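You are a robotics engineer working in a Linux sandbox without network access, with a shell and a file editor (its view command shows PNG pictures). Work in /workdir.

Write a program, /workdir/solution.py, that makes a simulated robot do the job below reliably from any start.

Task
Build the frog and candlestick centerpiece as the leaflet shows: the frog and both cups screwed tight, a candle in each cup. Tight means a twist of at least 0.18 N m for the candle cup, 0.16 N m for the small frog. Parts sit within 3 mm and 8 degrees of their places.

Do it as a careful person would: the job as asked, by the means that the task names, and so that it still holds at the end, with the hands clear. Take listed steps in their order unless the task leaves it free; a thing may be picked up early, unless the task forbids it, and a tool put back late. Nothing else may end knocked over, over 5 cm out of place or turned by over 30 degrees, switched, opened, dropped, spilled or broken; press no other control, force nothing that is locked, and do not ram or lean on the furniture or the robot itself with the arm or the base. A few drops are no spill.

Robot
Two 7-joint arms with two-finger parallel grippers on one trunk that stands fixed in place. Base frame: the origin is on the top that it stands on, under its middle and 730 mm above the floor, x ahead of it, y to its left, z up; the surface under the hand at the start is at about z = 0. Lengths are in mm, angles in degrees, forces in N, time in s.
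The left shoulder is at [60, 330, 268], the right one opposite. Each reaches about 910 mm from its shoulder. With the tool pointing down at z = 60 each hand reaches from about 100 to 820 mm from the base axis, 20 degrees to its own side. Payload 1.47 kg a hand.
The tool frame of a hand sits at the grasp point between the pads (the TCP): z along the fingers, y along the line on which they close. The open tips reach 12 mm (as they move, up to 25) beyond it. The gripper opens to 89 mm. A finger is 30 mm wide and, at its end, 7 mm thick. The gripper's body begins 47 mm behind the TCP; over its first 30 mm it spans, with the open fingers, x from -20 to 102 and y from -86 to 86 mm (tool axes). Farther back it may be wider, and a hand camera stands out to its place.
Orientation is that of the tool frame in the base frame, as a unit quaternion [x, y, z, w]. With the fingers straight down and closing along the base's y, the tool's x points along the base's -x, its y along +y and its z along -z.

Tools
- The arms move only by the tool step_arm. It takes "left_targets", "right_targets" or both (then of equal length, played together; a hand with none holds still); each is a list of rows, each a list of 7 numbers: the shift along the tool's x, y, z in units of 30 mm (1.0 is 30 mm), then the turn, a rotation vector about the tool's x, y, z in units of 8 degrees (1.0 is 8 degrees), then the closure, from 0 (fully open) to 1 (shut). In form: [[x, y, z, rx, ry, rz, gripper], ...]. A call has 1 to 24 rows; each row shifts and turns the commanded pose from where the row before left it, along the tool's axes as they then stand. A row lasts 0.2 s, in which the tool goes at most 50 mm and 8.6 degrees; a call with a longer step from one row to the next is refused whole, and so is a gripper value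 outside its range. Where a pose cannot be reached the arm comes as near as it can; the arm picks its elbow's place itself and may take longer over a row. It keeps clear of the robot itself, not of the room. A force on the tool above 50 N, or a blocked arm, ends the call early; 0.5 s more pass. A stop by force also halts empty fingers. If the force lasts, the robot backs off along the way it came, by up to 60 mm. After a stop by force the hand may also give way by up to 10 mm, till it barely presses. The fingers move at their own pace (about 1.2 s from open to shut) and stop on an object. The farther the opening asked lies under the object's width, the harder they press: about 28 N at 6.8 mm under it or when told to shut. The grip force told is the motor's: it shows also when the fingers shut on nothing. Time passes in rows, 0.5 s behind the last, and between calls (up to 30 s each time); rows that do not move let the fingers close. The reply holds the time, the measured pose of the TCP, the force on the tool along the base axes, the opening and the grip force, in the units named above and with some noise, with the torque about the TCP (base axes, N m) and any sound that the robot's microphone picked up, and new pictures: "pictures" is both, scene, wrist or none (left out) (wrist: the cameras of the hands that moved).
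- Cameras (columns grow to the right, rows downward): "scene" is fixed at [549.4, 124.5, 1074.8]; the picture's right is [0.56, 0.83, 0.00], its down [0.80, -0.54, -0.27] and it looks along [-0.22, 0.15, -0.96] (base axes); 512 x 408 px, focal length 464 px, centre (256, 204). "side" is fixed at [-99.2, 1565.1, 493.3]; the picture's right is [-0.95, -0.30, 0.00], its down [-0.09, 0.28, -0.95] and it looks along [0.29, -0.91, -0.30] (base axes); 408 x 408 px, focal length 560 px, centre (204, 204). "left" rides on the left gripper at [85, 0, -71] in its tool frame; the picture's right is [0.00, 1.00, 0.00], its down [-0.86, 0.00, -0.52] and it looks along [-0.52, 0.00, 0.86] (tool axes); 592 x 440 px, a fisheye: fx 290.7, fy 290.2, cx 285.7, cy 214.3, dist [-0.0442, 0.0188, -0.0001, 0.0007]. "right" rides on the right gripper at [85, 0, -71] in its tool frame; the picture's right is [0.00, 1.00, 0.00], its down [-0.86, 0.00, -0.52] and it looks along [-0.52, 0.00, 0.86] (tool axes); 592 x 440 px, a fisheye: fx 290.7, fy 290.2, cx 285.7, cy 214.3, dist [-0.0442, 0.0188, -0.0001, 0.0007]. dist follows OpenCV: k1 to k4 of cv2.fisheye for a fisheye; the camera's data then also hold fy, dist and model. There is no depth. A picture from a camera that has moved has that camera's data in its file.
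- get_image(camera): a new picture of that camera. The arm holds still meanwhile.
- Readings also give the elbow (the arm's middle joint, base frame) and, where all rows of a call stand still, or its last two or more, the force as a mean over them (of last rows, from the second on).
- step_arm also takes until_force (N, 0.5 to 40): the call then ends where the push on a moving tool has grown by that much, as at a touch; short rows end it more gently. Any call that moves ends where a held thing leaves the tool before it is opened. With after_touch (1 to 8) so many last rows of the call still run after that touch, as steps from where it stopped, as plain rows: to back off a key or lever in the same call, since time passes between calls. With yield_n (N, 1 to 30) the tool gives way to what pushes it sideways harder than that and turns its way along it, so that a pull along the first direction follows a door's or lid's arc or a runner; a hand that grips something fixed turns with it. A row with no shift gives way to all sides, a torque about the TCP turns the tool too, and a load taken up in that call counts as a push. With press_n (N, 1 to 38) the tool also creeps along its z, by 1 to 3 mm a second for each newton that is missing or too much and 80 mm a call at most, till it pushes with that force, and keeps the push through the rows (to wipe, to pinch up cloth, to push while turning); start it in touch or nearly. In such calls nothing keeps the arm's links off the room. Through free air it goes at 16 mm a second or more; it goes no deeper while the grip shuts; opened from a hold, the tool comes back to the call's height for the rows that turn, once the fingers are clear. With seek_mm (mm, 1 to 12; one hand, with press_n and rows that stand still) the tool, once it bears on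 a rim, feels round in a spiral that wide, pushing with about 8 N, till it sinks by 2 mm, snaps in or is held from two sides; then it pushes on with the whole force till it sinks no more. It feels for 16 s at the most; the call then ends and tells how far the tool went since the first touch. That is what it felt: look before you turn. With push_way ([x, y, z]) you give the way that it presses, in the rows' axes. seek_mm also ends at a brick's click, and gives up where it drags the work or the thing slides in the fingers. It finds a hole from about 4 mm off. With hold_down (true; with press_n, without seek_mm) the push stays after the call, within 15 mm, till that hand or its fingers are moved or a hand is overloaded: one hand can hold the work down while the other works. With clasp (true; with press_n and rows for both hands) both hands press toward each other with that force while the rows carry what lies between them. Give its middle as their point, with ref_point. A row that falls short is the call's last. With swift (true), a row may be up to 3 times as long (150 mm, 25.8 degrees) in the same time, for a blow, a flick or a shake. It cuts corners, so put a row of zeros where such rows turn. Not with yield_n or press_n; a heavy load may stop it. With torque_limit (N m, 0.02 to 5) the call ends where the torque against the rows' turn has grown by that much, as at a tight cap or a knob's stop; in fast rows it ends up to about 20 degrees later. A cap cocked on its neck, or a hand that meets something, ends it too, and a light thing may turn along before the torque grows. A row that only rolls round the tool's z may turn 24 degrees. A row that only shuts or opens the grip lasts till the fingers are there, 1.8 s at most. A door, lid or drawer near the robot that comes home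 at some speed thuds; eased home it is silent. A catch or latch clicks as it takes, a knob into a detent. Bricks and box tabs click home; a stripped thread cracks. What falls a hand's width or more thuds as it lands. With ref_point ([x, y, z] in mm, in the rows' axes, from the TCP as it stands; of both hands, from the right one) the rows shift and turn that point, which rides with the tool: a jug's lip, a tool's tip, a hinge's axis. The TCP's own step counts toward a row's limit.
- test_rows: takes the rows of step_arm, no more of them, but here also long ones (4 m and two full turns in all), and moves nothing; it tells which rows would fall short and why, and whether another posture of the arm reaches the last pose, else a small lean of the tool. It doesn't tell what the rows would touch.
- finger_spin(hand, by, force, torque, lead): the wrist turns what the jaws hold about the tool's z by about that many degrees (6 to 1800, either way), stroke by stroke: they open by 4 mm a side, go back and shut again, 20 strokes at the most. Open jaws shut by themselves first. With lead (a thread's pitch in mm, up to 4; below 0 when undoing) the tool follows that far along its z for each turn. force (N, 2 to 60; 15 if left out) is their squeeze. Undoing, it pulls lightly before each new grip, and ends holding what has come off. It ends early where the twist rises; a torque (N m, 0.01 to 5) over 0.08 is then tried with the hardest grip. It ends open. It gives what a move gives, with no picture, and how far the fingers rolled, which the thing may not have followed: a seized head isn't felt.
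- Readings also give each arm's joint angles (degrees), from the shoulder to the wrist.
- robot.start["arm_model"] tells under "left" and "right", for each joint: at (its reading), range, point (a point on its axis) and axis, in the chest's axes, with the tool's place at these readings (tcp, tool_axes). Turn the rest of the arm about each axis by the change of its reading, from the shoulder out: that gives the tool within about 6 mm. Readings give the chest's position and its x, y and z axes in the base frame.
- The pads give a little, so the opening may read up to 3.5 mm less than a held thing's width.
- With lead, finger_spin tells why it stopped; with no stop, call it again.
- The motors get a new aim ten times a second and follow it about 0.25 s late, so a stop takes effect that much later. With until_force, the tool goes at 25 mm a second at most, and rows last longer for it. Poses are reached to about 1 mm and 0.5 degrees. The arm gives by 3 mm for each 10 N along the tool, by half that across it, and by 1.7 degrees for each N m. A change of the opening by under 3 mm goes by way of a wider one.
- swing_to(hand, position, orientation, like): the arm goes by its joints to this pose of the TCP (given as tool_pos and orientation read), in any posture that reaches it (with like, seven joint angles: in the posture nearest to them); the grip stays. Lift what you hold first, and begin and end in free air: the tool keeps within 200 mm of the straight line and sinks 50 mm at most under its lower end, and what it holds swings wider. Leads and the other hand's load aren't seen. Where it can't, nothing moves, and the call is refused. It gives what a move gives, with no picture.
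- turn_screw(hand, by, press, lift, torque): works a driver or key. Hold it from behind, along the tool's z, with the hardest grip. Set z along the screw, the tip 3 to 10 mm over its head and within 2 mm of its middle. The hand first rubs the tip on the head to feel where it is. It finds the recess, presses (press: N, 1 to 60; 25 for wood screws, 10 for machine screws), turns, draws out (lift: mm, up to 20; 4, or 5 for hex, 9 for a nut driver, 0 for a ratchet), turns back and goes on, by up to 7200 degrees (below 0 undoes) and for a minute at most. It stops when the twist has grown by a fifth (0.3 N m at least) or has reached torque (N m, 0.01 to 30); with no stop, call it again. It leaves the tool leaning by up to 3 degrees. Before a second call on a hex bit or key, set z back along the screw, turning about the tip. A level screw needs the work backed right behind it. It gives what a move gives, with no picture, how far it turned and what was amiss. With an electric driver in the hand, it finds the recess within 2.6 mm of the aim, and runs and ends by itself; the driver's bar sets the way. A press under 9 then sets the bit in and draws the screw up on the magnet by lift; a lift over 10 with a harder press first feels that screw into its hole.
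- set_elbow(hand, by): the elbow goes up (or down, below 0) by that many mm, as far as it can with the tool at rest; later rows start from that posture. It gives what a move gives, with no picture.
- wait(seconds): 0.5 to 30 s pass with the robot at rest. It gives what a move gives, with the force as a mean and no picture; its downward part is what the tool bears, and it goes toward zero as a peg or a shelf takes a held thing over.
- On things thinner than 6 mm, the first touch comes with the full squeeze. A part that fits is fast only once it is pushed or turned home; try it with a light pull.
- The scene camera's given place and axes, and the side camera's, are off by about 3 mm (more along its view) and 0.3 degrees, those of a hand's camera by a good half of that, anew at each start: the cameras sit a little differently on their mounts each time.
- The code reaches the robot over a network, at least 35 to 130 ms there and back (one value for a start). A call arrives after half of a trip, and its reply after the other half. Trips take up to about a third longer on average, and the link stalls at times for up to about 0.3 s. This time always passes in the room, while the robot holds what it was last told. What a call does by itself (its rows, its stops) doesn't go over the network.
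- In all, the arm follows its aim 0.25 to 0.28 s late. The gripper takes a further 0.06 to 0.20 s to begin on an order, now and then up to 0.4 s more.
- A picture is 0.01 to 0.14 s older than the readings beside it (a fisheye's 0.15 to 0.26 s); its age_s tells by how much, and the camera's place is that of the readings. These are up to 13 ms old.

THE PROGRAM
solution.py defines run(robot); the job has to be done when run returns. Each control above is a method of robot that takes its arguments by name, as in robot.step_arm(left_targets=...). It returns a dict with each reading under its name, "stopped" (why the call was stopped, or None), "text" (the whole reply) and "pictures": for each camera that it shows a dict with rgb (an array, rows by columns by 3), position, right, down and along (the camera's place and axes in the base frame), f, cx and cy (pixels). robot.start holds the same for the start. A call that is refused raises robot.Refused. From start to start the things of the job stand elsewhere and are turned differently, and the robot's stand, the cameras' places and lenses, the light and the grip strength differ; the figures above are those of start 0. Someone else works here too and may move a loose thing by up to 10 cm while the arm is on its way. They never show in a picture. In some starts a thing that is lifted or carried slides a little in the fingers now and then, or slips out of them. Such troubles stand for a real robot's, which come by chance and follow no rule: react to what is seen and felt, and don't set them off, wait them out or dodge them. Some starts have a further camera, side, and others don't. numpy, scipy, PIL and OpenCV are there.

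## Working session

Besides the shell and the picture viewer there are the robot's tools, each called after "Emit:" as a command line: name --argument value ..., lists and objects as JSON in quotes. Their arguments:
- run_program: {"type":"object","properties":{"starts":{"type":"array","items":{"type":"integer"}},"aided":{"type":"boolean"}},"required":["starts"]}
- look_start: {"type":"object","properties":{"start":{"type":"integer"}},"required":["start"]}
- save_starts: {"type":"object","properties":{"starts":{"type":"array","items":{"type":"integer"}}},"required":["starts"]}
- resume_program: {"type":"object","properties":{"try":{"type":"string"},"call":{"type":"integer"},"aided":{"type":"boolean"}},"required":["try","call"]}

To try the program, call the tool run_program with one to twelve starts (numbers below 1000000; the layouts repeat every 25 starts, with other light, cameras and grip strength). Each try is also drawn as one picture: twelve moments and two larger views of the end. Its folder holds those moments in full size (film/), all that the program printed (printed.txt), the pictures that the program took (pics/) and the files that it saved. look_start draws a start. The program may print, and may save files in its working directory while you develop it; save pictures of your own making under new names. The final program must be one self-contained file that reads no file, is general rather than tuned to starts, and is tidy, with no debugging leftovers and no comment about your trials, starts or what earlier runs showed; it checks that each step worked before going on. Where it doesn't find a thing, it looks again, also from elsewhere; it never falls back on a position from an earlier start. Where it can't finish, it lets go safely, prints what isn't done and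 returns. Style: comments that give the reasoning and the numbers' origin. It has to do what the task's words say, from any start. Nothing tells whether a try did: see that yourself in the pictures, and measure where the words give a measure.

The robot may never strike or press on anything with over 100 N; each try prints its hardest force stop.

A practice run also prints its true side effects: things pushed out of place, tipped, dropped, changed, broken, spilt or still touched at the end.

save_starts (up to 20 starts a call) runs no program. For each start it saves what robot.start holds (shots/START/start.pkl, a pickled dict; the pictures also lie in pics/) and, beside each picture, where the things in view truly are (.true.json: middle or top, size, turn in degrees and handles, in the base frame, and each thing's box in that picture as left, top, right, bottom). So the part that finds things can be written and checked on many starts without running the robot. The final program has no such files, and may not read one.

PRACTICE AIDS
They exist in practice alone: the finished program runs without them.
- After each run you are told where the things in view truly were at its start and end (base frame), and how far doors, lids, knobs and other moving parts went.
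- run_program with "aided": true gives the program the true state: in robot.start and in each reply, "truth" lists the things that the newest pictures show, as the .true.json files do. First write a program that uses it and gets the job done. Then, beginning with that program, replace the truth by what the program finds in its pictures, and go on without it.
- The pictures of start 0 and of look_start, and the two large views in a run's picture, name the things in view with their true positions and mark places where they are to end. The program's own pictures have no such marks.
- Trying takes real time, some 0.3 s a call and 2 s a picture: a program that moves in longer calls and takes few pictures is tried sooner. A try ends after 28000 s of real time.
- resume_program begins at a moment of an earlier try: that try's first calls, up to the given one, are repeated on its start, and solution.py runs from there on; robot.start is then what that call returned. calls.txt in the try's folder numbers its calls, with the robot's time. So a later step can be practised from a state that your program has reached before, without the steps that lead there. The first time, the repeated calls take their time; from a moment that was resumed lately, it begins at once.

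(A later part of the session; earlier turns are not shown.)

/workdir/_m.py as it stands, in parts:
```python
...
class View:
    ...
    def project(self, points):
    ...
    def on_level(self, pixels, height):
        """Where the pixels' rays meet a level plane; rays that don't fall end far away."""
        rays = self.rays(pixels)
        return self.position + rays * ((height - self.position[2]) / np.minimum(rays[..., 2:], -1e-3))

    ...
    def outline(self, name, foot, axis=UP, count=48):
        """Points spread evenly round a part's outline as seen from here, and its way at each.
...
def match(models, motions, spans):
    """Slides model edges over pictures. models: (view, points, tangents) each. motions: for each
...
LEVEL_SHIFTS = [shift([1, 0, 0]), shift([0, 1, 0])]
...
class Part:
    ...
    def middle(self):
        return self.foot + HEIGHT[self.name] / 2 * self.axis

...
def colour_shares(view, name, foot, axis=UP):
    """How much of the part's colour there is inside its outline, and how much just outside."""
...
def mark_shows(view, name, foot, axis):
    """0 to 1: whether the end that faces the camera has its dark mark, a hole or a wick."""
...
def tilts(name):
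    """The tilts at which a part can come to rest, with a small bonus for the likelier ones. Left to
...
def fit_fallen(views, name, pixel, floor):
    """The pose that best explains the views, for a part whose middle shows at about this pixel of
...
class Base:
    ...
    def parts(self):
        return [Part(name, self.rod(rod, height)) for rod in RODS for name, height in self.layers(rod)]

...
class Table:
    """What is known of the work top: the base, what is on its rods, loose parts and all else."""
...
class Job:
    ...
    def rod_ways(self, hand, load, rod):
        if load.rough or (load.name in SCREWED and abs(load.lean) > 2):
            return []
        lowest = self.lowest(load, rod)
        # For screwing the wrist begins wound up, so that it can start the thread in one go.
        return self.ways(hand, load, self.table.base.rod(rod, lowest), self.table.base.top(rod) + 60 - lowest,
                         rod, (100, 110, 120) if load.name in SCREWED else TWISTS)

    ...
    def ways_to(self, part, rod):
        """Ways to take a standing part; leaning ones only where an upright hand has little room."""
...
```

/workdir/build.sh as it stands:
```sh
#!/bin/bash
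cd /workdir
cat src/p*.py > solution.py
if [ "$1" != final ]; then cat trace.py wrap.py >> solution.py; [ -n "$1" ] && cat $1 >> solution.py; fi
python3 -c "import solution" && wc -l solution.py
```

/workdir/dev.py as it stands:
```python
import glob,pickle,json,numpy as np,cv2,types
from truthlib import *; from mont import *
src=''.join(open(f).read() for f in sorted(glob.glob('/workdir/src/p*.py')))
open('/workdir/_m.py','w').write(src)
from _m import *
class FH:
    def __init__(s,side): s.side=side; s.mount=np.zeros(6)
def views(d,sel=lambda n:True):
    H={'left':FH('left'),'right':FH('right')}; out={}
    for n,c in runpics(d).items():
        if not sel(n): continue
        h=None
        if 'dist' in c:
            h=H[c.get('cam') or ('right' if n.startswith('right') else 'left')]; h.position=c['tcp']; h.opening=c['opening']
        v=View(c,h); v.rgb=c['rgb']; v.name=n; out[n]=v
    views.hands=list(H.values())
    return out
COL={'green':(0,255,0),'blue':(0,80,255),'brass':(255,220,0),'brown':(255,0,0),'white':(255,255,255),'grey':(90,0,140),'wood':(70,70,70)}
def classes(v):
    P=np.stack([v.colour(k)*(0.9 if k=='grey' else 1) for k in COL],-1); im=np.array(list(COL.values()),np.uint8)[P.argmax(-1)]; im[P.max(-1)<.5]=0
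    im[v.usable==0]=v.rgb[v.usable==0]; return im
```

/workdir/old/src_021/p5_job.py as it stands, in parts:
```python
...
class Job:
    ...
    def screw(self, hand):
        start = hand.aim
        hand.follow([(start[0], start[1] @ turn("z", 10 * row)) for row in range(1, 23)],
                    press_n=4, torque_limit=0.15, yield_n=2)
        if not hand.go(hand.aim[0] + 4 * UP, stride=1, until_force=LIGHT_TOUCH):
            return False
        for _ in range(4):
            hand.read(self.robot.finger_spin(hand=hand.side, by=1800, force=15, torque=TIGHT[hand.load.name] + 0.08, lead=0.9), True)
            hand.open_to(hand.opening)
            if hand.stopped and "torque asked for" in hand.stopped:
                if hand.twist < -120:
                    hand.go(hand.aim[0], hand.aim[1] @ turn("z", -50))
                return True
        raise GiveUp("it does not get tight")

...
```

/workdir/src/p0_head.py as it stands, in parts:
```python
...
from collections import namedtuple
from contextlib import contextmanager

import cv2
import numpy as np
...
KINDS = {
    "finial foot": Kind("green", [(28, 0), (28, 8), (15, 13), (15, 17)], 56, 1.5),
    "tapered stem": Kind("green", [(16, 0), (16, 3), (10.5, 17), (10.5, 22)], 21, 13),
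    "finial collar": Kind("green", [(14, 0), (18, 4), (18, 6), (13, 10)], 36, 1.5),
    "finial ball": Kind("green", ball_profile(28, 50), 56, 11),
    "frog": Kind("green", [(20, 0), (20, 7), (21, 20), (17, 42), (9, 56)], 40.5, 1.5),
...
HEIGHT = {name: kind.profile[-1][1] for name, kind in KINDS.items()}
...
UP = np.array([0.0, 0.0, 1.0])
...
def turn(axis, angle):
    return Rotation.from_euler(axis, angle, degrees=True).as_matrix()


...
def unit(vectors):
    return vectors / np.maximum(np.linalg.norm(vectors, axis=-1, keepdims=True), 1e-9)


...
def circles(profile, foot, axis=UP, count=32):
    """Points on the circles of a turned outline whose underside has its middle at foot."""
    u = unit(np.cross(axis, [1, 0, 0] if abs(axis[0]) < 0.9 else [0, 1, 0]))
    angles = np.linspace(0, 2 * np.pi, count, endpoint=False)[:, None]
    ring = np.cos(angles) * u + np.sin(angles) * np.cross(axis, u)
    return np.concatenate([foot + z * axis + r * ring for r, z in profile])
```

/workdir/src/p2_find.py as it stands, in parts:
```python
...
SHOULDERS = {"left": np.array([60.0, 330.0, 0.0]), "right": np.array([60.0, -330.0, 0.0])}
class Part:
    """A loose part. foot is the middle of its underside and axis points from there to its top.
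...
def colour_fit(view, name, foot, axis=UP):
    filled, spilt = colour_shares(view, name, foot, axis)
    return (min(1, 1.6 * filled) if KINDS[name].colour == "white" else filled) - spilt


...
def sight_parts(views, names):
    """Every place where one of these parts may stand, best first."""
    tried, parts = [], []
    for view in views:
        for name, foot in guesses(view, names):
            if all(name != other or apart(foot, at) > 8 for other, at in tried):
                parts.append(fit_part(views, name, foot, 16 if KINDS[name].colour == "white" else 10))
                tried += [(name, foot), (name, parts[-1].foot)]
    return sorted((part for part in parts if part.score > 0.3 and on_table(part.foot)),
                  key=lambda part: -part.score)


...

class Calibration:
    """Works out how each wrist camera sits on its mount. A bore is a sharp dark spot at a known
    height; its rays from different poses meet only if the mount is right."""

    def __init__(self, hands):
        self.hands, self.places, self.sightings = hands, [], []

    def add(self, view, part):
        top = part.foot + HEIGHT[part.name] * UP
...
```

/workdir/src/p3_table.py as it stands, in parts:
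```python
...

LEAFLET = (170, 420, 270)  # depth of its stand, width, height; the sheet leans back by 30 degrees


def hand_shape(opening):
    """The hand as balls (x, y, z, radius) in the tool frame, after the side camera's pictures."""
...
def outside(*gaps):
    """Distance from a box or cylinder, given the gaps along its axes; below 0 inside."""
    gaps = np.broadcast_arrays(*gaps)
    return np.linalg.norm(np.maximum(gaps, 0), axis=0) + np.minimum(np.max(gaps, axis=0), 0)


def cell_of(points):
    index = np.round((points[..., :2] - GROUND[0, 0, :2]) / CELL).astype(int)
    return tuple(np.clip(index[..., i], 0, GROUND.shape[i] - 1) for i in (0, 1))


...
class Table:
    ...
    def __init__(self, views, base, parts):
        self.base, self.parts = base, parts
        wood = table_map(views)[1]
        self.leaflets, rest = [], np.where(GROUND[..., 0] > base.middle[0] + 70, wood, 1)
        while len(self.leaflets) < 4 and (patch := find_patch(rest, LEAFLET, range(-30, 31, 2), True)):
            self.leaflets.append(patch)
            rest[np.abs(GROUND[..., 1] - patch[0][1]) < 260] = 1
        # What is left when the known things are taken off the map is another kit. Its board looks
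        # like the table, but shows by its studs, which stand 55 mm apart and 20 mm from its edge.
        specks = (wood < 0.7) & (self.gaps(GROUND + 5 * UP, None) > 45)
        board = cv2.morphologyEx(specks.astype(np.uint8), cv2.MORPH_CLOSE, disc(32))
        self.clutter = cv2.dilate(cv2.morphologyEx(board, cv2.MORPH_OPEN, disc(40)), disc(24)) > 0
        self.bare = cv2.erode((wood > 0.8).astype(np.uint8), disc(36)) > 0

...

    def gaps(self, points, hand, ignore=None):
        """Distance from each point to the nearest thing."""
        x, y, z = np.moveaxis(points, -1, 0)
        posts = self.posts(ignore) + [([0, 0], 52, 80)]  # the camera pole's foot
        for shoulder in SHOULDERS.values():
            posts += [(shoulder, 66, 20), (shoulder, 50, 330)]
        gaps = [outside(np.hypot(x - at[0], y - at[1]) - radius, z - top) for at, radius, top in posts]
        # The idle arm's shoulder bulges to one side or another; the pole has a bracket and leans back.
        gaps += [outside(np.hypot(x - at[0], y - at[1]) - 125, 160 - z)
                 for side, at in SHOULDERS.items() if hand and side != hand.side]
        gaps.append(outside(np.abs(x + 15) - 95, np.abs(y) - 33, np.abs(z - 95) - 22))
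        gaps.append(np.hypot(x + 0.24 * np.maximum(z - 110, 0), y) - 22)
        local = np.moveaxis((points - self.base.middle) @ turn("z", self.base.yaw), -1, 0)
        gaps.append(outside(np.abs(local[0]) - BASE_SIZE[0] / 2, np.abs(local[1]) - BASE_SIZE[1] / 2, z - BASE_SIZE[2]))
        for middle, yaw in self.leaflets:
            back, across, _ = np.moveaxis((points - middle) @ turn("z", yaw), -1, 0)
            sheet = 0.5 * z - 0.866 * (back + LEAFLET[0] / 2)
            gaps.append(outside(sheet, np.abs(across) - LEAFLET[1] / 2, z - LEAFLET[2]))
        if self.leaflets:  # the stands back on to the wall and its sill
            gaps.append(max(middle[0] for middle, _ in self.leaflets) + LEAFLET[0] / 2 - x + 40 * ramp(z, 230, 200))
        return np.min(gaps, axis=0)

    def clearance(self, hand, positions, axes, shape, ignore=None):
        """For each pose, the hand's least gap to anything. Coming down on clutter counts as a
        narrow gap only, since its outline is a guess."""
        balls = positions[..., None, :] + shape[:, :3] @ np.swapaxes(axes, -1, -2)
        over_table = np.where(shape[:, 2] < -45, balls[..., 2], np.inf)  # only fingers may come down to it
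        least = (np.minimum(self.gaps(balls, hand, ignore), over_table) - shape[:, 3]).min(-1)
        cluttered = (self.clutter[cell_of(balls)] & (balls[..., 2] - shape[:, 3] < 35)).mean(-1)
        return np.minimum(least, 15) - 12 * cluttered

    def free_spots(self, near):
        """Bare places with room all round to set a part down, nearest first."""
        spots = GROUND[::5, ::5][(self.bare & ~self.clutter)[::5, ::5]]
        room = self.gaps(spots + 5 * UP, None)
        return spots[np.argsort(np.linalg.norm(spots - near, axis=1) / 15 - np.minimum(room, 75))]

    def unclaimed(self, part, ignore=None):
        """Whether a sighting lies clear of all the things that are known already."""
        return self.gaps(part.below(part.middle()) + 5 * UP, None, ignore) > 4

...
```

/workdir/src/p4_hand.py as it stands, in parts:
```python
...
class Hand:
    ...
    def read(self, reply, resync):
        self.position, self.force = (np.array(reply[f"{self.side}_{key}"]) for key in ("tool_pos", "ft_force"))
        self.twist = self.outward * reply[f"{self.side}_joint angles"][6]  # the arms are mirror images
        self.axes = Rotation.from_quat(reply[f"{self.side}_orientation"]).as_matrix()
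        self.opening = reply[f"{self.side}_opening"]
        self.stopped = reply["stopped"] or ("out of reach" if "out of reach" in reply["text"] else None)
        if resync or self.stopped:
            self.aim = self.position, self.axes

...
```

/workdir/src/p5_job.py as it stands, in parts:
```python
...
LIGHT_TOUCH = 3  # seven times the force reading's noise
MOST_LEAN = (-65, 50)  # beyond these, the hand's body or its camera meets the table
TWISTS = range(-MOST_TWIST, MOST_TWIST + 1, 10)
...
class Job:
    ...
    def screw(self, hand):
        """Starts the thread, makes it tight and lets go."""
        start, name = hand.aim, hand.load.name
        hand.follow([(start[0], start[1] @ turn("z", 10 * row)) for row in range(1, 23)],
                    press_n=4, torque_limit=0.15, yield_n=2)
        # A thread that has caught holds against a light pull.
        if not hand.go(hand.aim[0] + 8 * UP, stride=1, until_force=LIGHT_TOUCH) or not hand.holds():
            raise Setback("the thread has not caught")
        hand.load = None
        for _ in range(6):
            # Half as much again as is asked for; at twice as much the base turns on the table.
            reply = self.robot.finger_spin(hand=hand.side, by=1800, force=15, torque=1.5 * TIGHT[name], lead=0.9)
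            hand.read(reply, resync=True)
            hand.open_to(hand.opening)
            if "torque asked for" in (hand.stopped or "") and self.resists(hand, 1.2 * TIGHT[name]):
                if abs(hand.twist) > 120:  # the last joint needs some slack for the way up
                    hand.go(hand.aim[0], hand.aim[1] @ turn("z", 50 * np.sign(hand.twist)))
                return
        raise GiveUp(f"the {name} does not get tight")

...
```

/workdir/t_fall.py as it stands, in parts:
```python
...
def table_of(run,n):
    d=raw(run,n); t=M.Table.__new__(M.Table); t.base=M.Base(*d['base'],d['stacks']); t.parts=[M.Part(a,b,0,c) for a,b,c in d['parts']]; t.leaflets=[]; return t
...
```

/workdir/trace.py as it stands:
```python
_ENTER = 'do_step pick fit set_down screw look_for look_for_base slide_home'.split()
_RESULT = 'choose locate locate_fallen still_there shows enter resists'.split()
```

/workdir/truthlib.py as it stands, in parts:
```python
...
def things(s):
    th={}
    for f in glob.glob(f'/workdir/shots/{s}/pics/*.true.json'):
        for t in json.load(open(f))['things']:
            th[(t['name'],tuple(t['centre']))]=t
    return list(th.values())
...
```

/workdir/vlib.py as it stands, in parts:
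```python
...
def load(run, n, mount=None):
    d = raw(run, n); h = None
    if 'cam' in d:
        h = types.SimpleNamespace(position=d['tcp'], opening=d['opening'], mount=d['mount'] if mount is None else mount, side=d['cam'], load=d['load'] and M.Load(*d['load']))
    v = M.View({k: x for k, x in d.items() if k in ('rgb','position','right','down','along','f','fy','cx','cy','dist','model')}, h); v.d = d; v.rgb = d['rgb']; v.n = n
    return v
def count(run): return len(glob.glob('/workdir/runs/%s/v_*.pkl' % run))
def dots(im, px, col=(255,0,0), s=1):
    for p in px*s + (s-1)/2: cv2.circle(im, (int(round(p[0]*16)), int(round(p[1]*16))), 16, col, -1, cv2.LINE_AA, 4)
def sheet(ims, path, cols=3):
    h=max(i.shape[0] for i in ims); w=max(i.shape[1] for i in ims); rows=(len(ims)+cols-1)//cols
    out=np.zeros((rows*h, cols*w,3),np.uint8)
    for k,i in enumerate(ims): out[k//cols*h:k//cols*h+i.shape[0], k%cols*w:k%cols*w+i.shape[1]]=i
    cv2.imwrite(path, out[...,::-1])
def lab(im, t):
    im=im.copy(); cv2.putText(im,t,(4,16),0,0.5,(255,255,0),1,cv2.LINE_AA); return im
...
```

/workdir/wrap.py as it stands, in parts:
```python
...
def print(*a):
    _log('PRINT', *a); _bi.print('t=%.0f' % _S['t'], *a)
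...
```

View /workdir/view/s.png

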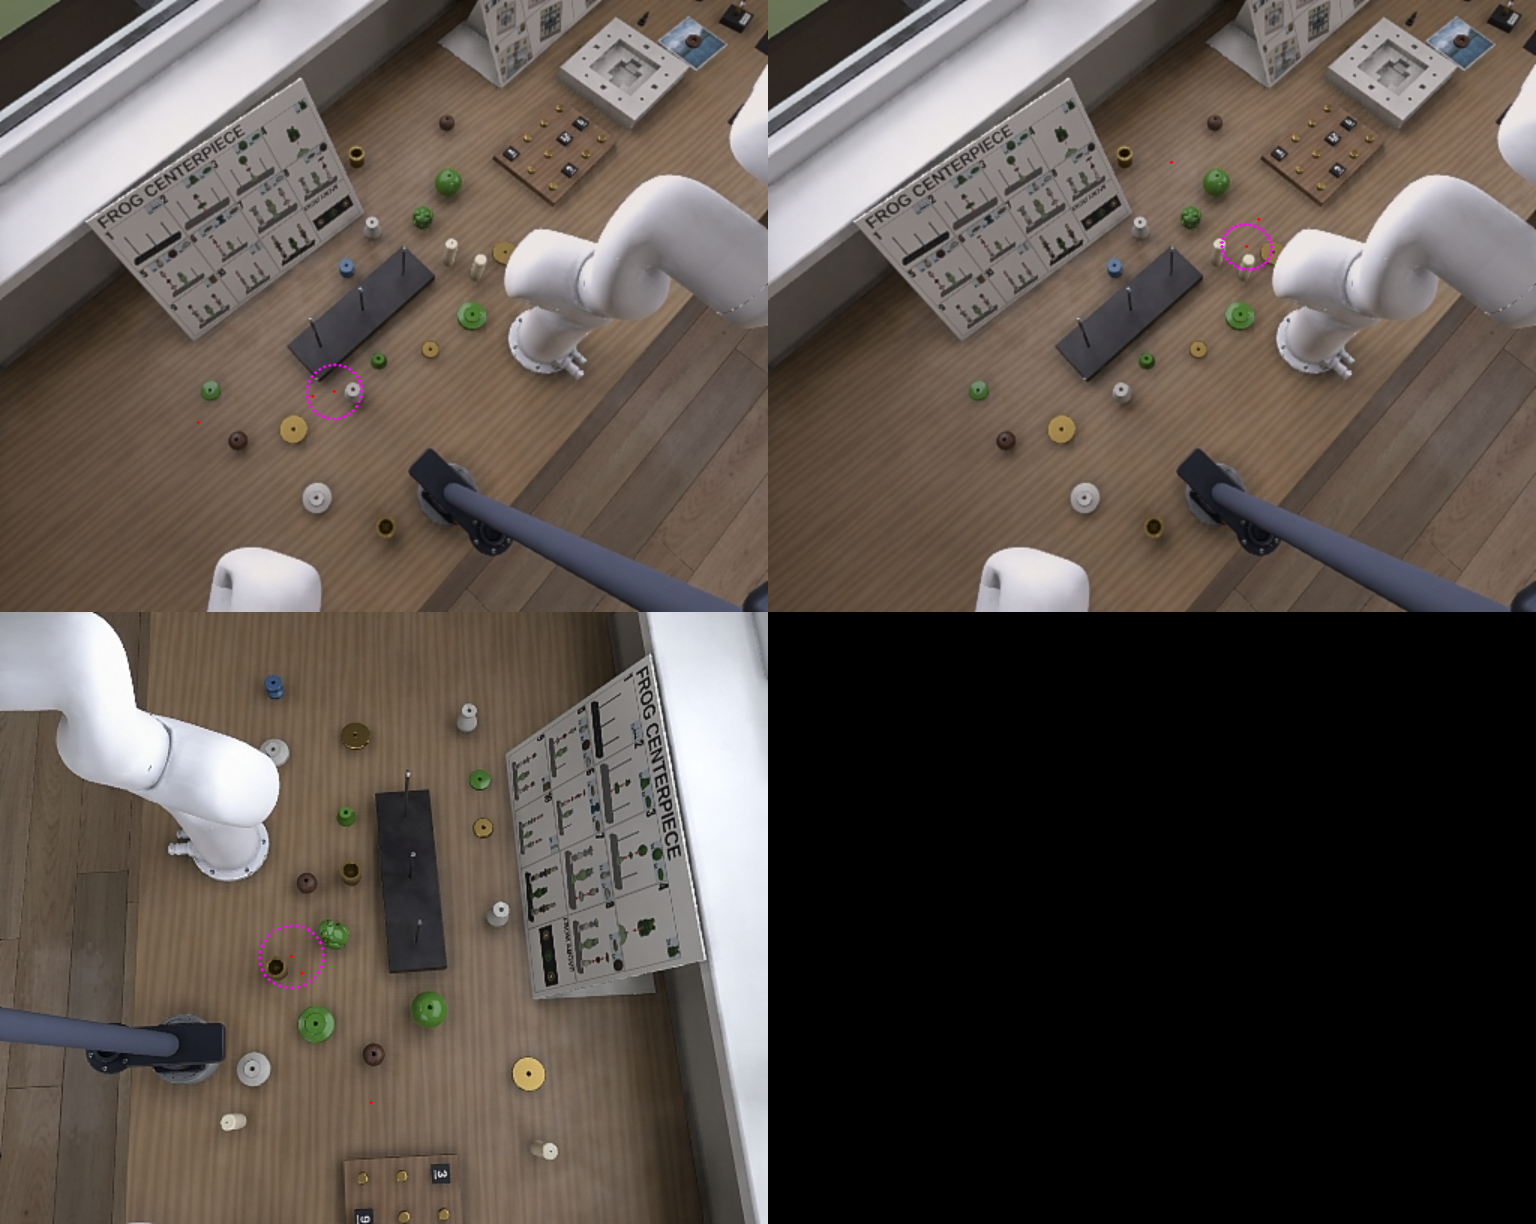

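```bash
cd /workdir; cat t_plan.py | head -50; cat t_fall.py | head -40; awk '$1>=303 && $1<=309' runs/024_start7/log.txt | cut -c1-200 | sed 's/  */ /g'; awk '$1>=160 && $1<=180' runs/024_start6/log.txt | cut -c1-170 | sed 's/  */ /g' | grep -v "step"
```

```text
from dev import *
import sys,time
class R: pass
for s in map(int,sys.argv[1:]):
    r=R(); r.start=start(s); J=Job(r); J.table=T=pickle.load(open('surv/table%d.pkl'%s,'rb')); t=time.time(); txt=[]
    class Got(Exception): pass
    def app(ways): raise Got(max(ways,key=lambda w:w.score) if ways else None)
    J.approach=app
    for name,rod in STEPS:
        try: J.pick(name,rod)
        except Got as g: w=g.args[0]
        if w is None: txt.append('%s NONE'%name); continue
        foot=w.goal[0]+w.goal[1]@w.load.foot; p=min(T.parts,key=lambda p:apart(p.foot,foot)); 
        room=T.clearance(w.hand,np.array([w.goal[0],w.hover[0]]),np.array([w.goal[1]]*2),hand_shape(wide(name)),p).min()
        T.parts.remove(p); J.busy=w.hand; rw=J.rod_ways(w.hand,w.load,rod); b=max([x.score for x in rw],default=None)
        if room<8 or w.load.lean or b is None or b<6: txt.append('%s%s %s %d r%.0f%s'%(name.split()[-1],tuple(int(v) for v in p.foot[:2]),w.hand.side[0],w.load.lean,room,' RELAY' if b is None else ' rod%.0f'%b if b<5 else ''))
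        T.stacks[rod].append(name)
    print(s,'%.0fs'%(time.time()-t),' | '.join(txt),flush=True)
from vlib import *
import ast, sys, time
def cases():
    out=[]
    for d in sorted(glob.glob('runs/023_*')):
        run=d[5:]; at=None
        for l in open(d+'/log.txt'):
            m=re.search(r'DROP (.*) mode \d at \[(.*)\]',l)
            if m: at=np.array(m.group(2).split(),float)
            m=re.search(r'(DROPPED2?) (.*?) (\[[\d, ]*\]) (.*)',l)
            if m:
                c=dict(run=run,name=m.group(2),pics=ast.literal_eval(m.group(3)),truth=ast.literal_eval(m.group(4)),at=at)
                if m.group(1)=='DROPPED2':
                    c['truth']=[t for t in c['truth'] if out[-1]['truth'] and apart(t['centre'],out[-1]['truth'][0]['centre'])<20]; c['first']=out[-1]['pics']; out[-1]=c
                else: out.append(c)
    return out
def table_of(run,n):
    d=raw(run,n); t=M.Table.__new__(M.Table); t.base=M.Base(*d['base'],d['stacks']); t.parts=[M.Part(a,b,0,c) for a,b,c in d['parts']]; t.leaflets=[]; return t
if __name__=='__main__':
    for name in KINDS:
        r,z=np.array(KINDS[name].profile).T
        fine=np.linspace(0,z[-1],50); zc=np.average(fine,weights=np.interp(fine,z,r)**2)
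        t=np.radians(np.arange(-1,182))[:,None]
        h=(r*np.abs(np.sin(t))-(z-zc)*np.cos(t)).max(1)
        i=np.flatnonzero((h[1:-1]<h[:-2])&(h[1:-1]<=h[2:]))
        print(name,'zc %.1f'%zc,[(int(k),round(float(h[k+1]+(z[-1]/2-zc)*np.cos(np.radians(k))),1)) for k in i])
    print(len(cases()))
 303 616.1 = find_stray <<run_path>.Table object at 0x7f5060cf9fd0> [25] candle [257.3 -81.3 36.6] -> Part(candle [266. -99.] 0.75 tilt 90 az 120)
 303 616.1 FOUND candle True Part(candle [266. -99.] 0.75 tilt 90 az 120) pic 56 []
 303 616.1 >> pick candle middle 
 304 616.1 = choose [69] -> Way(7.6 right goal [261.8 -91.2 30.5] yaw 118 lean 35)
 305 651.7 r step n=24 [ 406.2 -347.8 276.5] F [ 0.8 0.1 -0.1] T-0.02 op 35.6 0.1 q [-43 22] ['hardest press of base, trunk or arm so far: 51 N', 'stops so far: 1']
 306 655.6 r step n=16 [245. -60.7 269.3] F [-0.3 0.2 -0.1] T0.00 op 35.6 0.1 q [-35 -42] ['hardest press of base, trunk or arm so far: 51 N', 'stops so far: 1']
 307 657.6 r step n=7 [247.8 -61.2 79.3] F [0. 0.3 0.4] T0.01 op 35.6 0.0 q [-31 -31] ['hardest press of base, trunk or arm so far: 51 N', 'stops so far: 1']
 308 657.6 = still_there pic81 Part(candle [265.5 -99.3] 0.75 tilt 90 az 120) -> False
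 308 657.6 = locate_fallen pic81 Part(candle [266. -99.] 0.75 tilt 90 az 120) -> False
 309 664.2 r step n=5 [244.4 -62.1 269.6] F [0. 0.3 0. ] T0.00 op 35.6 0.1 q [-35 -42] ['hardest press of base, trunk or arm so far: 51 N', 'stops so far: 1']
 309 664.2 PRINT candle the candle is not where it was
 309 664.2 >> look_for candle 
 160 315.4 = still_there pic42 Part(finial foot [531.8 -91.7] 1.18 tilt 180 az 0) -> True
 161 317.5 mounts [ 0.29 1.11 -1.39 -0.12 -0.02 -0.11] [-5.54 1.21 3.95 -0.04 0.04 -0.09]
 164 321.4 >> set_down right[finial foot [-22.2 0. 28.4] -65.0]~ middle 
 165 321.4 = choose [237] -> Way(8.4 right goal [ 173.5 -743.7 32.1] yaw -95 lean -65)
 174 343.7 >> look_for finial foot 
 180 355.0 = find_stray <<run_path>.Table object at 0x7fb36c959e80> (pic43, pic44, pic45) finial foot [ 173.2 -744. 30.5] -> Part(finial foot [ 175.1 -760.6] 0.63 t
```

```bash
cd /workdir; cat > t_x.py <<'E'
from vlib import *
def show(views,name,part,ims,t):
    for v in views:
        im=v.rgb.copy(); pts=v.outline(name,part.foot,part.axis); dots(im,v.project(pts[0]))
        sh=M.match([(v,*pts)],M.LEVEL_SHIFTS,[1,1])[1]
        ims.append(lab(im,'%s %d e%.2f c%s m%.2f'%(t,v.n,sh[0],np.round(M.colour_shares(v,name,part.foot,part.axis),2),M.mark_shows(v,name,part.foot,part.axis))))
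ims=[]
vs=[load('024_start7',n) for n in (56,57,81)]
p=M.fit_fallen(vs[:2],'candle',vs[0].project(np.array([266,-99,11.])),0); print(p.middle(),p.axis,p.score); show(vs,'candle',p,ims,'far')
p=M.fit_fallen([vs[2],vs[0],vs[1]],'candle',vs[2].project(p.middle()),0); print(p.middle(),p.axis,p.score); show(vs,'candle',p,ims,'near')
vs=[load('024_start6',n) for n in (43,44,45)]
print([t for t in vs[0].d['truth'] if t['name']=='finial foot'], M.tilts('finial foot'))
p=M.fit_fallen(vs,'finial foot',vs[0].project(np.array([175,-766,27.])),0); print(p.middle(),p.axis,p.score); show(vs,'finial foot',p,ims,'far')
sheet(ims,'view/s.png',3)
E
python3 t_x.py
```

```text
[265.98968835 -99.00555122  11.        ] [-5.00000000e-01  8.66025404e-01  2.22044605e-16] 0.7736725951390695
[265.51087021 -99.36467476  11.        ] [-5.00000000e-01  8.66025404e-01  2.22044605e-16] 0.7411140400307569
[{'name': 'finial foot', 'centre': [175.0, -766.0, 27.0], 'size': [56.0, 56.0, 17.0], 'yaw': 146.0, 'tilt': 84, 'foot_top_z': [-6.0, 61.0]}] [(np.int64(0), 0.05), (np.int64(90), 0.05), (np.int64(180), 0.05), (20, 0), (40, 0), (60, 0)]
[ 175.04657961 -760.64204379   28.        ] [2.22044605e-16 1.00000000e+00 2.22044605e-16] 0.6281935406683627
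```

View /workdir/view/s.png

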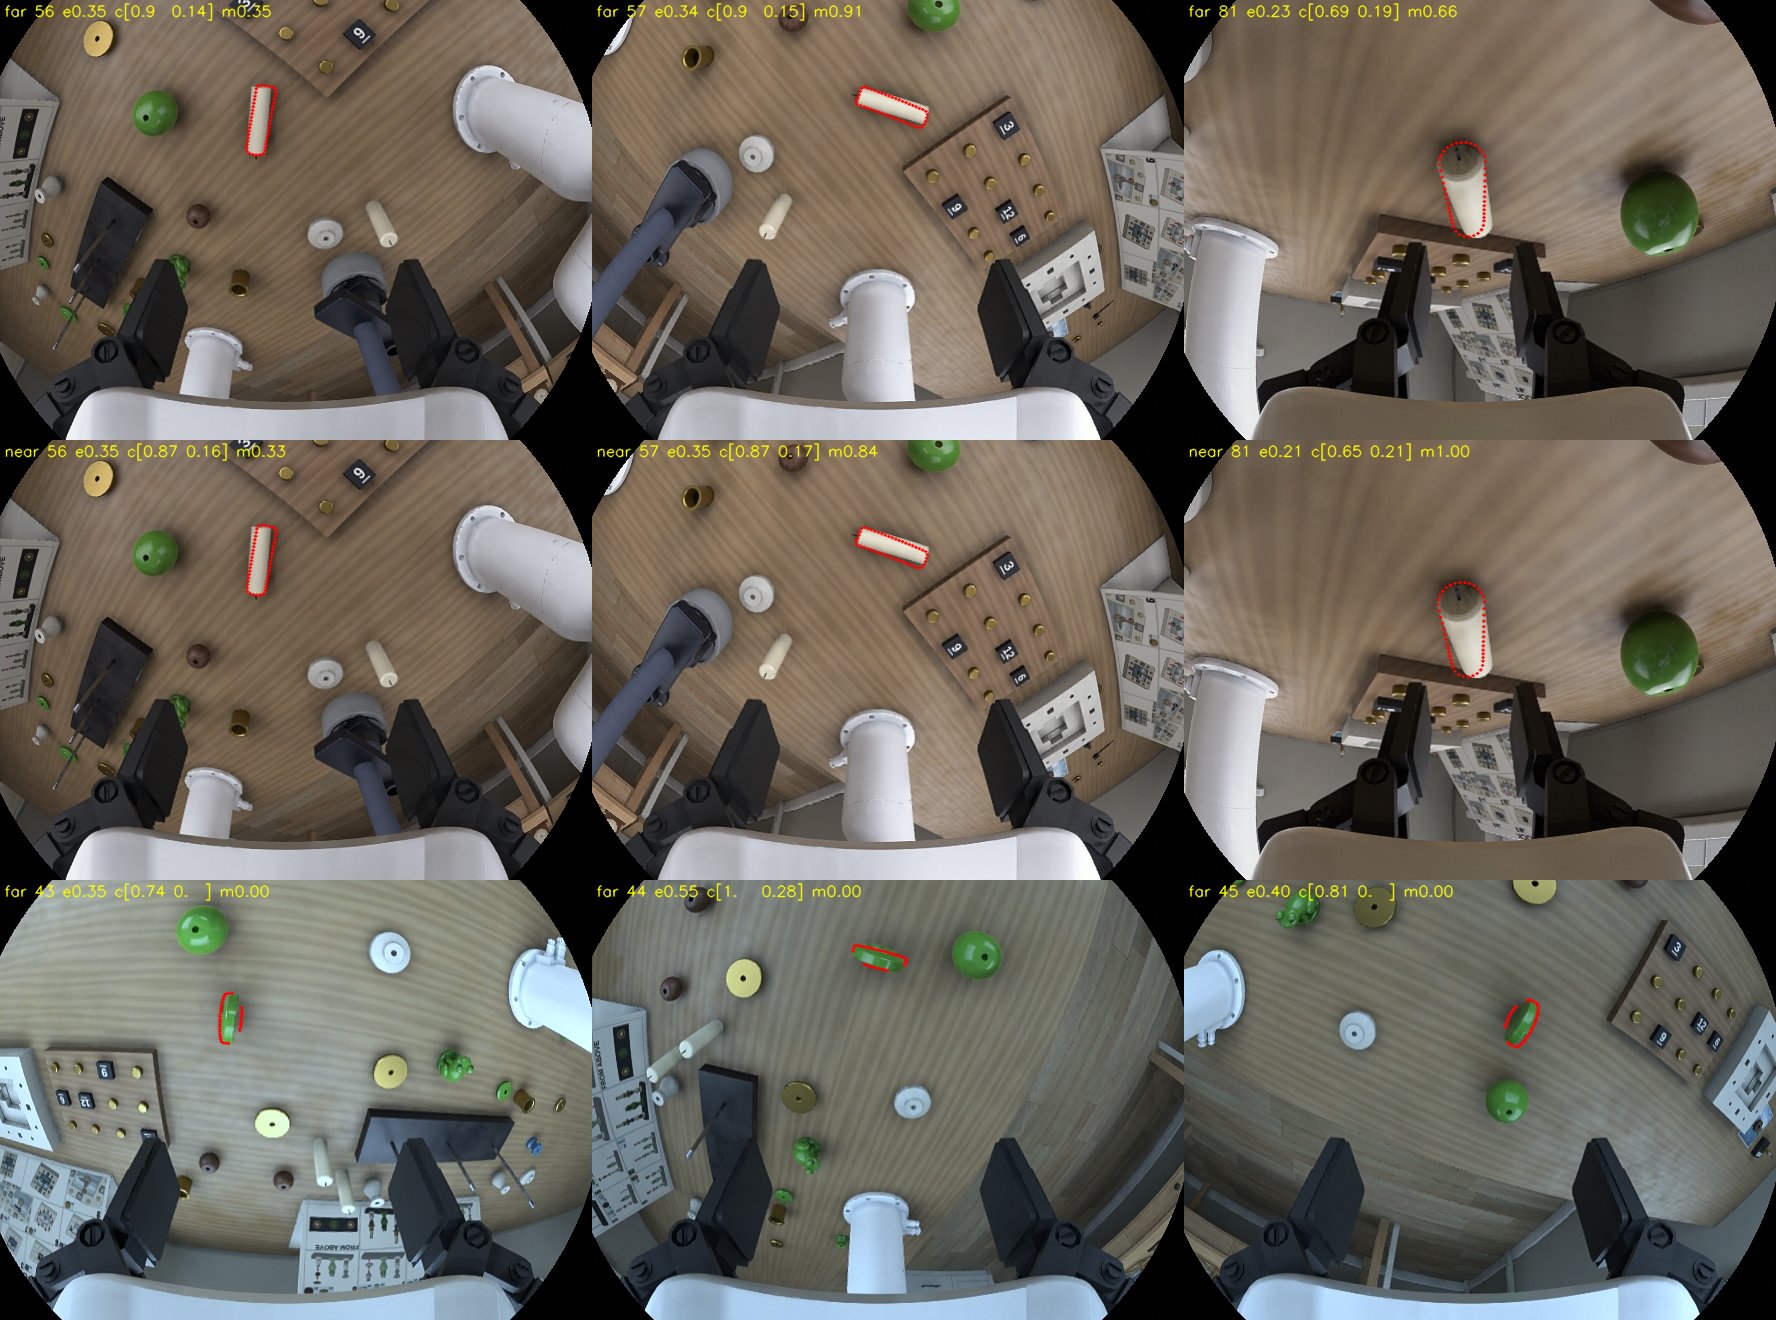

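```bash
cd /workdir; cp -r src old/src_024; python3 - <<'E'
import re
def sub(f,a,b):
    s=open(f).read(); assert s.count(a)==1,(f,a,s.count(a)); open(f,'w').write(s.replace(a,b))
s=open('src/p2_find.py').read()
i=s.index('    parts = []\n    for tilt, bonus in tilts(name):'); j=s.index('class Calibration')
s=s[:i]+'''    @cache
    def fit(tilt, azimuth, bonus):
        axis = turn("z", azimuth) @ turn("y", tilt) @ UP
        height = HEIGHT[name] / 2 * axis[2] - circles(KINDS[name].profile, 0, axis)[:, 2].min()
        foot = views[0].on_level(pixel, floor + height) - HEIGHT[name] / 2 * axis
        for span in (12, 2):
            step, shares = match([(view, *view.outline(name, foot, axis)) for view in views], LEVEL_SHIFTS, [span] * 2)
            foot = foot + [*step, 0]
        scores = [(share + colour_fit(view, name, foot, axis)) / 2 + 0.2 * mark_shows(view, name, foot, axis)
                  for view, share in zip(views, shares)]
        return Part(name, foot, np.mean(scores) + bonus * (1 + (tilt == 0)), axis)

    poses = [(tilt, azimuth, bonus) for tilt, bonus in tilts(name) for azimuth in range(0, 360 if tilt % 180 else 1, 15)]
    poses += [(tilt + more, azimuth + round_by, bonus)
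              for tilt, azimuth, bonus in sorted(poses, key=lambda pose: fit(*pose).score)[-3:] if tilt % 180
              for more in (-7, 0, 7) for round_by in (-5, 0, 5)]
    return max((fit(*pose) for pose in poses), key=lambda part: part.score)


'''+s[j:]
open('src/p2_find.py','w').write(s)
sub('src/p0_head.py','from contextlib import contextmanager\n','from contextlib import contextmanager\nfrom functools import cache\n')
s=open('src/p3_table.py').read()
i=s.index('    def gaps(self'); j=s.index('        local = np.moveaxis((points - self.base.middle)')
s=s[:i]+'''    def gaps(self, points, ignore=None):
        """Distance from each point to the nearest thing on the table, the robot's feet included."""
        x, y, z = np.moveaxis(points, -1, 0)
        posts = self.posts(ignore) + [([0, 0], 52, 80)] + [(at, 66, 20) for at in SHOULDERS.values()]
        gaps = [outside(np.hypot(x - at[0], y - at[1]) - radius, z - top) for at, radius, top in posts]
'''+s[j:]
i=s.index('    def clearance(self'); j=s.index('    def free_spots')
s=s[:i]+'''    def clearance(self, hand, positions, axes, shape, ignore=None):
        """For each pose, the least gap of the hand and its forearm to anything. Fingers that come
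        down on clutter count as a narrow gap only, since its outline is a guess."""
        balls = positions[..., None, :] + shape[:, :3] @ np.swapaxes(axes, -1, -2)
        over_table = np.where(shape[:, 2] < -45, balls[..., 2], np.inf)  # only fingers may come down to it
        least = (np.min([self.gaps(balls, ignore), robot_gaps(balls, hand), over_table], axis=0) - shape[:, 3]).min(-1)
        cluttered = (self.clutter[cell_of(balls)] & (balls[..., 2] - shape[:, 3] < CLUTTER_HEIGHT)).mean(-1)
        # The arm avoids the robot by itself, but doesn't feel its forearm touch other things.
        arm = forearm(hand, positions, axes)
        arm_gaps = np.minimum(self.gaps(arm), arm[..., 2] - CLUTTER_HEIGHT * self.clutter[cell_of(arm)]).min(-1)
        return np.minimum(np.minimum(least, 15) - 12 * cluttered, arm_gaps - FOREARM_RADIUS)

'''+s[j:]
s=s.replace('''def cell_of(points):''','''def forearm(hand, positions, axes):
    """Middles of balls round the forearm's end. By the arm's model the sixth joint lies 247 mm behind
    the TCP and 76 mm toward the shoulder; from there the forearm rises to an elbow about 550 mm high."""
    along = axes[..., 2]
    wrist = positions - 247 * along
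    across = unit(np.cross(along, (hand.shoulder - wrist) * [1, 1, 0]))
    joint = wrist + 76 * np.cross(across, along)
    rising = unit(hand.shoulder + 550 * UP - joint)
    return np.stack([joint + way * rising + side * across for way in (0, 70, 140) for side in (-40, 40)], -2)


def robot_gaps(points, hand):
    """Distance to the arms' columns, the idle arm's bulging shoulder, and the camera pole, which
    has a bracket and leans back."""
    x, y, z = np.moveaxis(points, -1, 0)
    gaps = [outside(np.abs(x + 15) - 95, np.abs(y) - 33, np.abs(z - 95) - 22),
            np.hypot(x + 0.24 * np.maximum(z - 110, 0), y) - 22]
    for side, at in SHOULDERS.items():
        radius = np.hypot(x - at[0], y - at[1])
        gaps += [outside(radius - 50, z - 330)] + [outside(radius - 125, 160 - z)] * (side != hand.side)
    return np.min(gaps, axis=0)


def cell_of(points):''')
s=s.replace("the sheet leans back by 30 degrees\n","the sheet leans back by 30 degrees\nCLUTTER_HEIGHT = 35  # of the other kit's parts\nFOREARM_RADIUS = 52  # 45, and some more as the elbow may swing\n")
s=s.replace("5 * UP, None)","5 * UP)").replace("5 * UP, None, ignore)","5 * UP, ignore)")
open('src/p3_table.py','w').write(s)
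sub('src/p4_hand.py','''        self.stopped = reply["stopped"] or ("out of reach" if "out of reach" in reply["text"] else None)
''','''        troubles = [words for words in ("out of reach", "leant on something") if words in reply["text"]]
        self.stopped = reply["stopped"] or ", ".join(troubles)
''')
sub('src/p5_job.py','"torque asked for" in (hand.stopped or "")','"torque asked for" in hand.stopped')
sub('src/p5_job.py',"# beyond these, the hand's body or its camera meets the table","# beyond these, the forearm or the camera meets the table")
E
grep -n "gaps(" src/*.py; python3 --version; cat t_fall3.py; ls surv | head -5; ls surv | wc -l
```

```text
src/p3_table.py:41:def robot_gaps(points, hand):
src/p3_table.py:74:        specks = (wood < 0.7) & (self.gaps(GROUND + 5 * UP) > 45)
src/p3_table.py:88:    def gaps(self, points, ignore=None):
src/p3_table.py:108:        least = (np.min([self.gaps(balls, ignore), robot_gaps(balls, hand), over_table], axis=0) - shape[:, 3]).min(-1)
src/p3_table.py:112:        arm_gaps = np.minimum(self.gaps(arm), arm[..., 2] - CLUTTER_HEIGHT * self.clutter[cell_of(arm)]).min(-1)
src/p3_table.py:118:        room = self.gaps(spots + 5 * UP)
src/p3_table.py:123:        return self.gaps(part.below(part.middle()) + 5 * UP, ignore) > 4
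Python 3.13.15
from t_fall import *
import pickle
np.set_printoptions(precision=1,suppress=True)
class R:
    start=pickle.load(open(glob.glob('shots/*/start.pkl')[0],'rb')); start['stopped']=None; start.setdefault('text','')
tilt=lambda p: np.degrees(np.arccos(np.clip(p.axis[2],-1,1)))
tabs={}
for c in cases():
    tr=c['truth'] and c['truth'][0]
    if tr and (tr.get('tilt')==0 or (tr.get('tilt')==180 and c['name'] in TWO_WAY)): continue
    run=c['run']
    if run not in tabs:
        t=table_of(run,24); tabs[run]=M.Table([load(run,n) for n in range(1,24)],t.base,t.parts)
    table=tabs[run]; views=[load(run,n) for n in c.get('first',c['pics'])]; table.parts=table_of(run,views[0].n).parts
    t0=time.time(); p=table.find_stray(views,c['name'],c['at']); dt=time.time()-t0
    print(run[9:],c['name'],'%.0fs'%dt,p.middle(),'tilt %.0f az %.0f score %.2f'%(tilt(p),bearing(p.axis),p.score),end=' ')
    if p.upright: print(); continue
    table.parts.append(p); j=M.Job(R); j.table=table
    t0=time.time(); ws=sorted(j.ways_to_fallen(p),key=lambda w:-w.score); print('%d ways %.1fs'%(len(ws),time.time()-t0))
    for w in ws[:2]:
        l,cost=M.righted(p,*w.goal); print('      %.1f %s yaw %.0f lean %d goal %s -> lean %.0f foot %s short %.1f'%(w.score,w.hand.side,bearing(w.goal[1][:,0]),w.load.lean,w.goal[0],l.lean,l.foot,cost))
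0
1
10
11
12
75
```

```bash
cd /workdir; cat > t_plan2.py <<'E'
from t_fall import *
import pickle
np.set_printoptions(precision=1,suppress=True)
class R:
    start=pickle.load(open(glob.glob('shots/*/start.pkl')[0],'rb')); start['stopped']=None; start.setdefault('text','')
def table_for(run):
    t=table_of(run,24); return M.Table([load(run,n) for n in range(1,24)],t.base,t.parts)
if __name__=='__main__':
  for run in sys.argv[1:]:
    T=table_for(run); J=M.Job(R); J.table=T; txt=[]; t0=time.time()
    for name,rod in M.STEPS:
        best=[]
        for rad in (52,-200):
            M.FOREARM_RADIUS=rad
            opts=[(w,p) for p in T.parts if p.name==name for w in J.ways_to(p,rod)]
            best.append(max(opts,key=lambda o:o[0].score) if opts else (None,None))
        M.FOREARM_RADIUS=52
        w,p=best[0]
        if w is None: txt.append(name+' NONE'); T.base.stacks[rod].append(name); continue
        T.parts.remove(p); J.busy=w.hand; b=max([x.score for x in J.rod_ways(w.hand,w.load,rod)],default=None)
        if w.score<3 or w.score<best[1][0].score-0.5 or b is None or b<3: txt.append('%s%s %s l%d s%.0f/%.0f%s'%(name.split()[-1],tuple(int(v) for v in p.foot[:2]),w.hand.side[0],w.load.lean,w.score,best[1][0].score,' RELAY' if b is None else ' rod%.0f'%b if b<3 else ''))
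        T.base.stacks[rod].append(name)
    print(run,'%.0fs'%(time.time()-t0),' | '.join(txt),flush=True)
E
python3 -c "import dev"; (python3 t_plan2.py $(ls runs | grep 023_) > /tmp/a.txt 2>&1 &) ; python3 t_plan2.py $(ls runs | grep 024_) 021_start11 021_start12 021_start13; sleep 5; cat /tmp/a.txt
```

```text
024_start0 44s cup(224, 328) l l15 s2/2 RELAY
024_start1 30s frog(35, -180) r l15 s3/3 RELAY
024_start10 41s 
024_start3 45s 
024_start4 39s cup(118, -236) r l20 s2/2 RELAY
024_start5 68s cup(66, 172) l l15 s3/3 RELAY
024_start6 42s frog(206, -465) r l10 s4/4 RELAY | cup(247, -273) r l10 s3/3 RELAY
024_start7 55s 
024_start8 48s cup(159, -433) r l15 s3/3 RELAY
024_start9 63s 
023_start14 55s 
023_start15 48s cup(34, -216) r l20 s1/1 RELAY
023_start16 49s frog(100, 208) l l20 s1/1 RELAY
023_start17 62s cup(238, 337) l l10 s4/4 RELAY
023_start18 46s cup(113, -148) r l10 s4/4 RELAY
023_start19 34s frog(191, -242) r l15 s3/3 RELAY | cup(111, -512) r l10 s4/4 RELAY
023_start2 70s 
023_start20 30s 
023_start21 47s cup(246, 362) l l10 s4/4 RELAYTraceback (most recent call last):
  File "/workdir/t_plan2.py", line 10, in <module>
    T=table_for(run); J=M.Job(R); J.table=T; txt=[]; t0=time.time()
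  File "/workdir/t_plan2.py", line 7, in table_for
    t=table_of(run,24); return M.Table([load(run,n) for n in range(1,24)],t.base,t.parts)
  File "/workdir/t_fall.py", line 18, in table_of
    d=raw(run,n); t=M.Table.__new__(M.Table); t.base=M.Base(*d['base'],d['stacks']); t.parts=[M.Part(a,b,0,c) for a,b,c in d['parts']]; t.leaflets=[]; return t
                                                                                                                  ^^^^^
ValueError: not enough values to unpack (expected 3, got 2)
```

```bash
cd /workdir; ./build.sh; python3 -m pyflakes solution.py 2>&1 | head; python3 t_fall3.py 2>&1 | grep -v "^      " | head -40
```

```text
1701 solution.py
python3.13: No module named pyflakes
14 round foot 6s [562.6 378.5   9. ] tilt 180 az 0 score 1.08 173 ways 0.9s
14 spool spindle 6s [468.4 373.7  15. ] tilt 90 az -120 score 0.97 54 ways 0.9s
15 ball bead 7s [181.9 106.3  14.5] tilt 0 az 0 score 1.01 
15 candle 9s [ 215.  -117.2   11. ] tilt 90 az -165 score 1.06 67 ways 2.2s
16 round foot 7s [ 86.8 584.6   9. ] tilt 180 az 0 score 1.18 120 ways 0.8s
16 candle cup 6s [371.4 362.7  16.1] tilt 88 az 80 score 0.89 60 ways 0.9s
17 ball bead 7s [374.2 219.7  17. ] tilt 57 az 30 score 1.02 71 ways 1.3s
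17 vase spindle 6s [ 142.2 -227.2   15.8] tilt 98 az 10 score 0.92 57 ways 0.9s
17 finial ball 2s [ 687.1 -463.8   28. ] tilt 88 az 160 score 0.97 16 ways 0.5s
18 frog 2s [ 176.1 -827.4   28. ] tilt 0 az 0 score 0.85 
19 vase spindle 10s [588.4 171.4  15.8] tilt 98 az -150 score 0.94 43 ways 1.1s
19 candle cup 6s [290.2  70.5  16.1] tilt 88 az -90 score 0.82 63 ways 1.4s
2 finial ball 5s [ 552.3 -561.1   27.6] tilt 63 az 110 score 1.14 32 ways 0.6s
2 ball bead 7s [ 563.4 -293.2   16.9] tilt 36 az -75 score 1.08 102 ways 0.9s
2 vase spindle 6s [282.3  15.9  25. ] tilt 47 az -55 score 0.84 86 ways 1.3s
20 finial ball 6s [ 212.5 -521.6   27.2] tilt 40 az -175 score 1.19 47 ways 0.7s
20 frog 3s [ 121.5 -413.7   20.5] tilt 93 az 130 score 0.83 22 ways 0.7s
21 candle cup 0s [300.1 330.4 287.8] tilt 0 az 0 score 0.00 
21 finial foot 7s [266.6 -11.1   8.5] tilt 180 az 0 score 1.20 300 ways 1.4s
22 candle 8s [ 220.1 -265.2   15.5] tilt 97 az 165 score 0.91 55 ways 1.0s
22 frog 2s [398.5  42.9  28. ] tilt 0 az 0 score 0.84 
23 vase spindle 4s [ 420.3 -102.9   26.3] tilt 40 az 5 score 1.07 90 ways 1.1s
23 spacer ring 5s [218.2 -86.2   4.5] tilt 0 az 0 score 1.24 
23 round foot 6s [ 290.5 -162.8   31. ] tilt 0 az 0 score 1.16 
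24 candle cup 5s [148.   91.2  16.1] tilt 88 az 170 score 0.89 81 ways 1.1s
24 candle 6s [205.  -87.3  15.4] tilt 83 az 120 score 0.93 67 ways 1.0s
24 ball bead 8s [ 393.3 -224.3   16.9] tilt 50 az -155 score 1.07 77 ways 1.1s
```

```bash
cd /workdir; sed -i 's/poses += \[(tilt + more, azimuth + round_by, bonus)$/poses += [(tilt + more, azimuth + round_by, bonus * (more == 0))/' src/p2_find.py; grep -n "more == 0" src/p2_find.py; ./build.sh
```

```text
189:    poses += [(tilt + more, azimuth + round_by, bonus * (more == 0))
1701 solution.py
```

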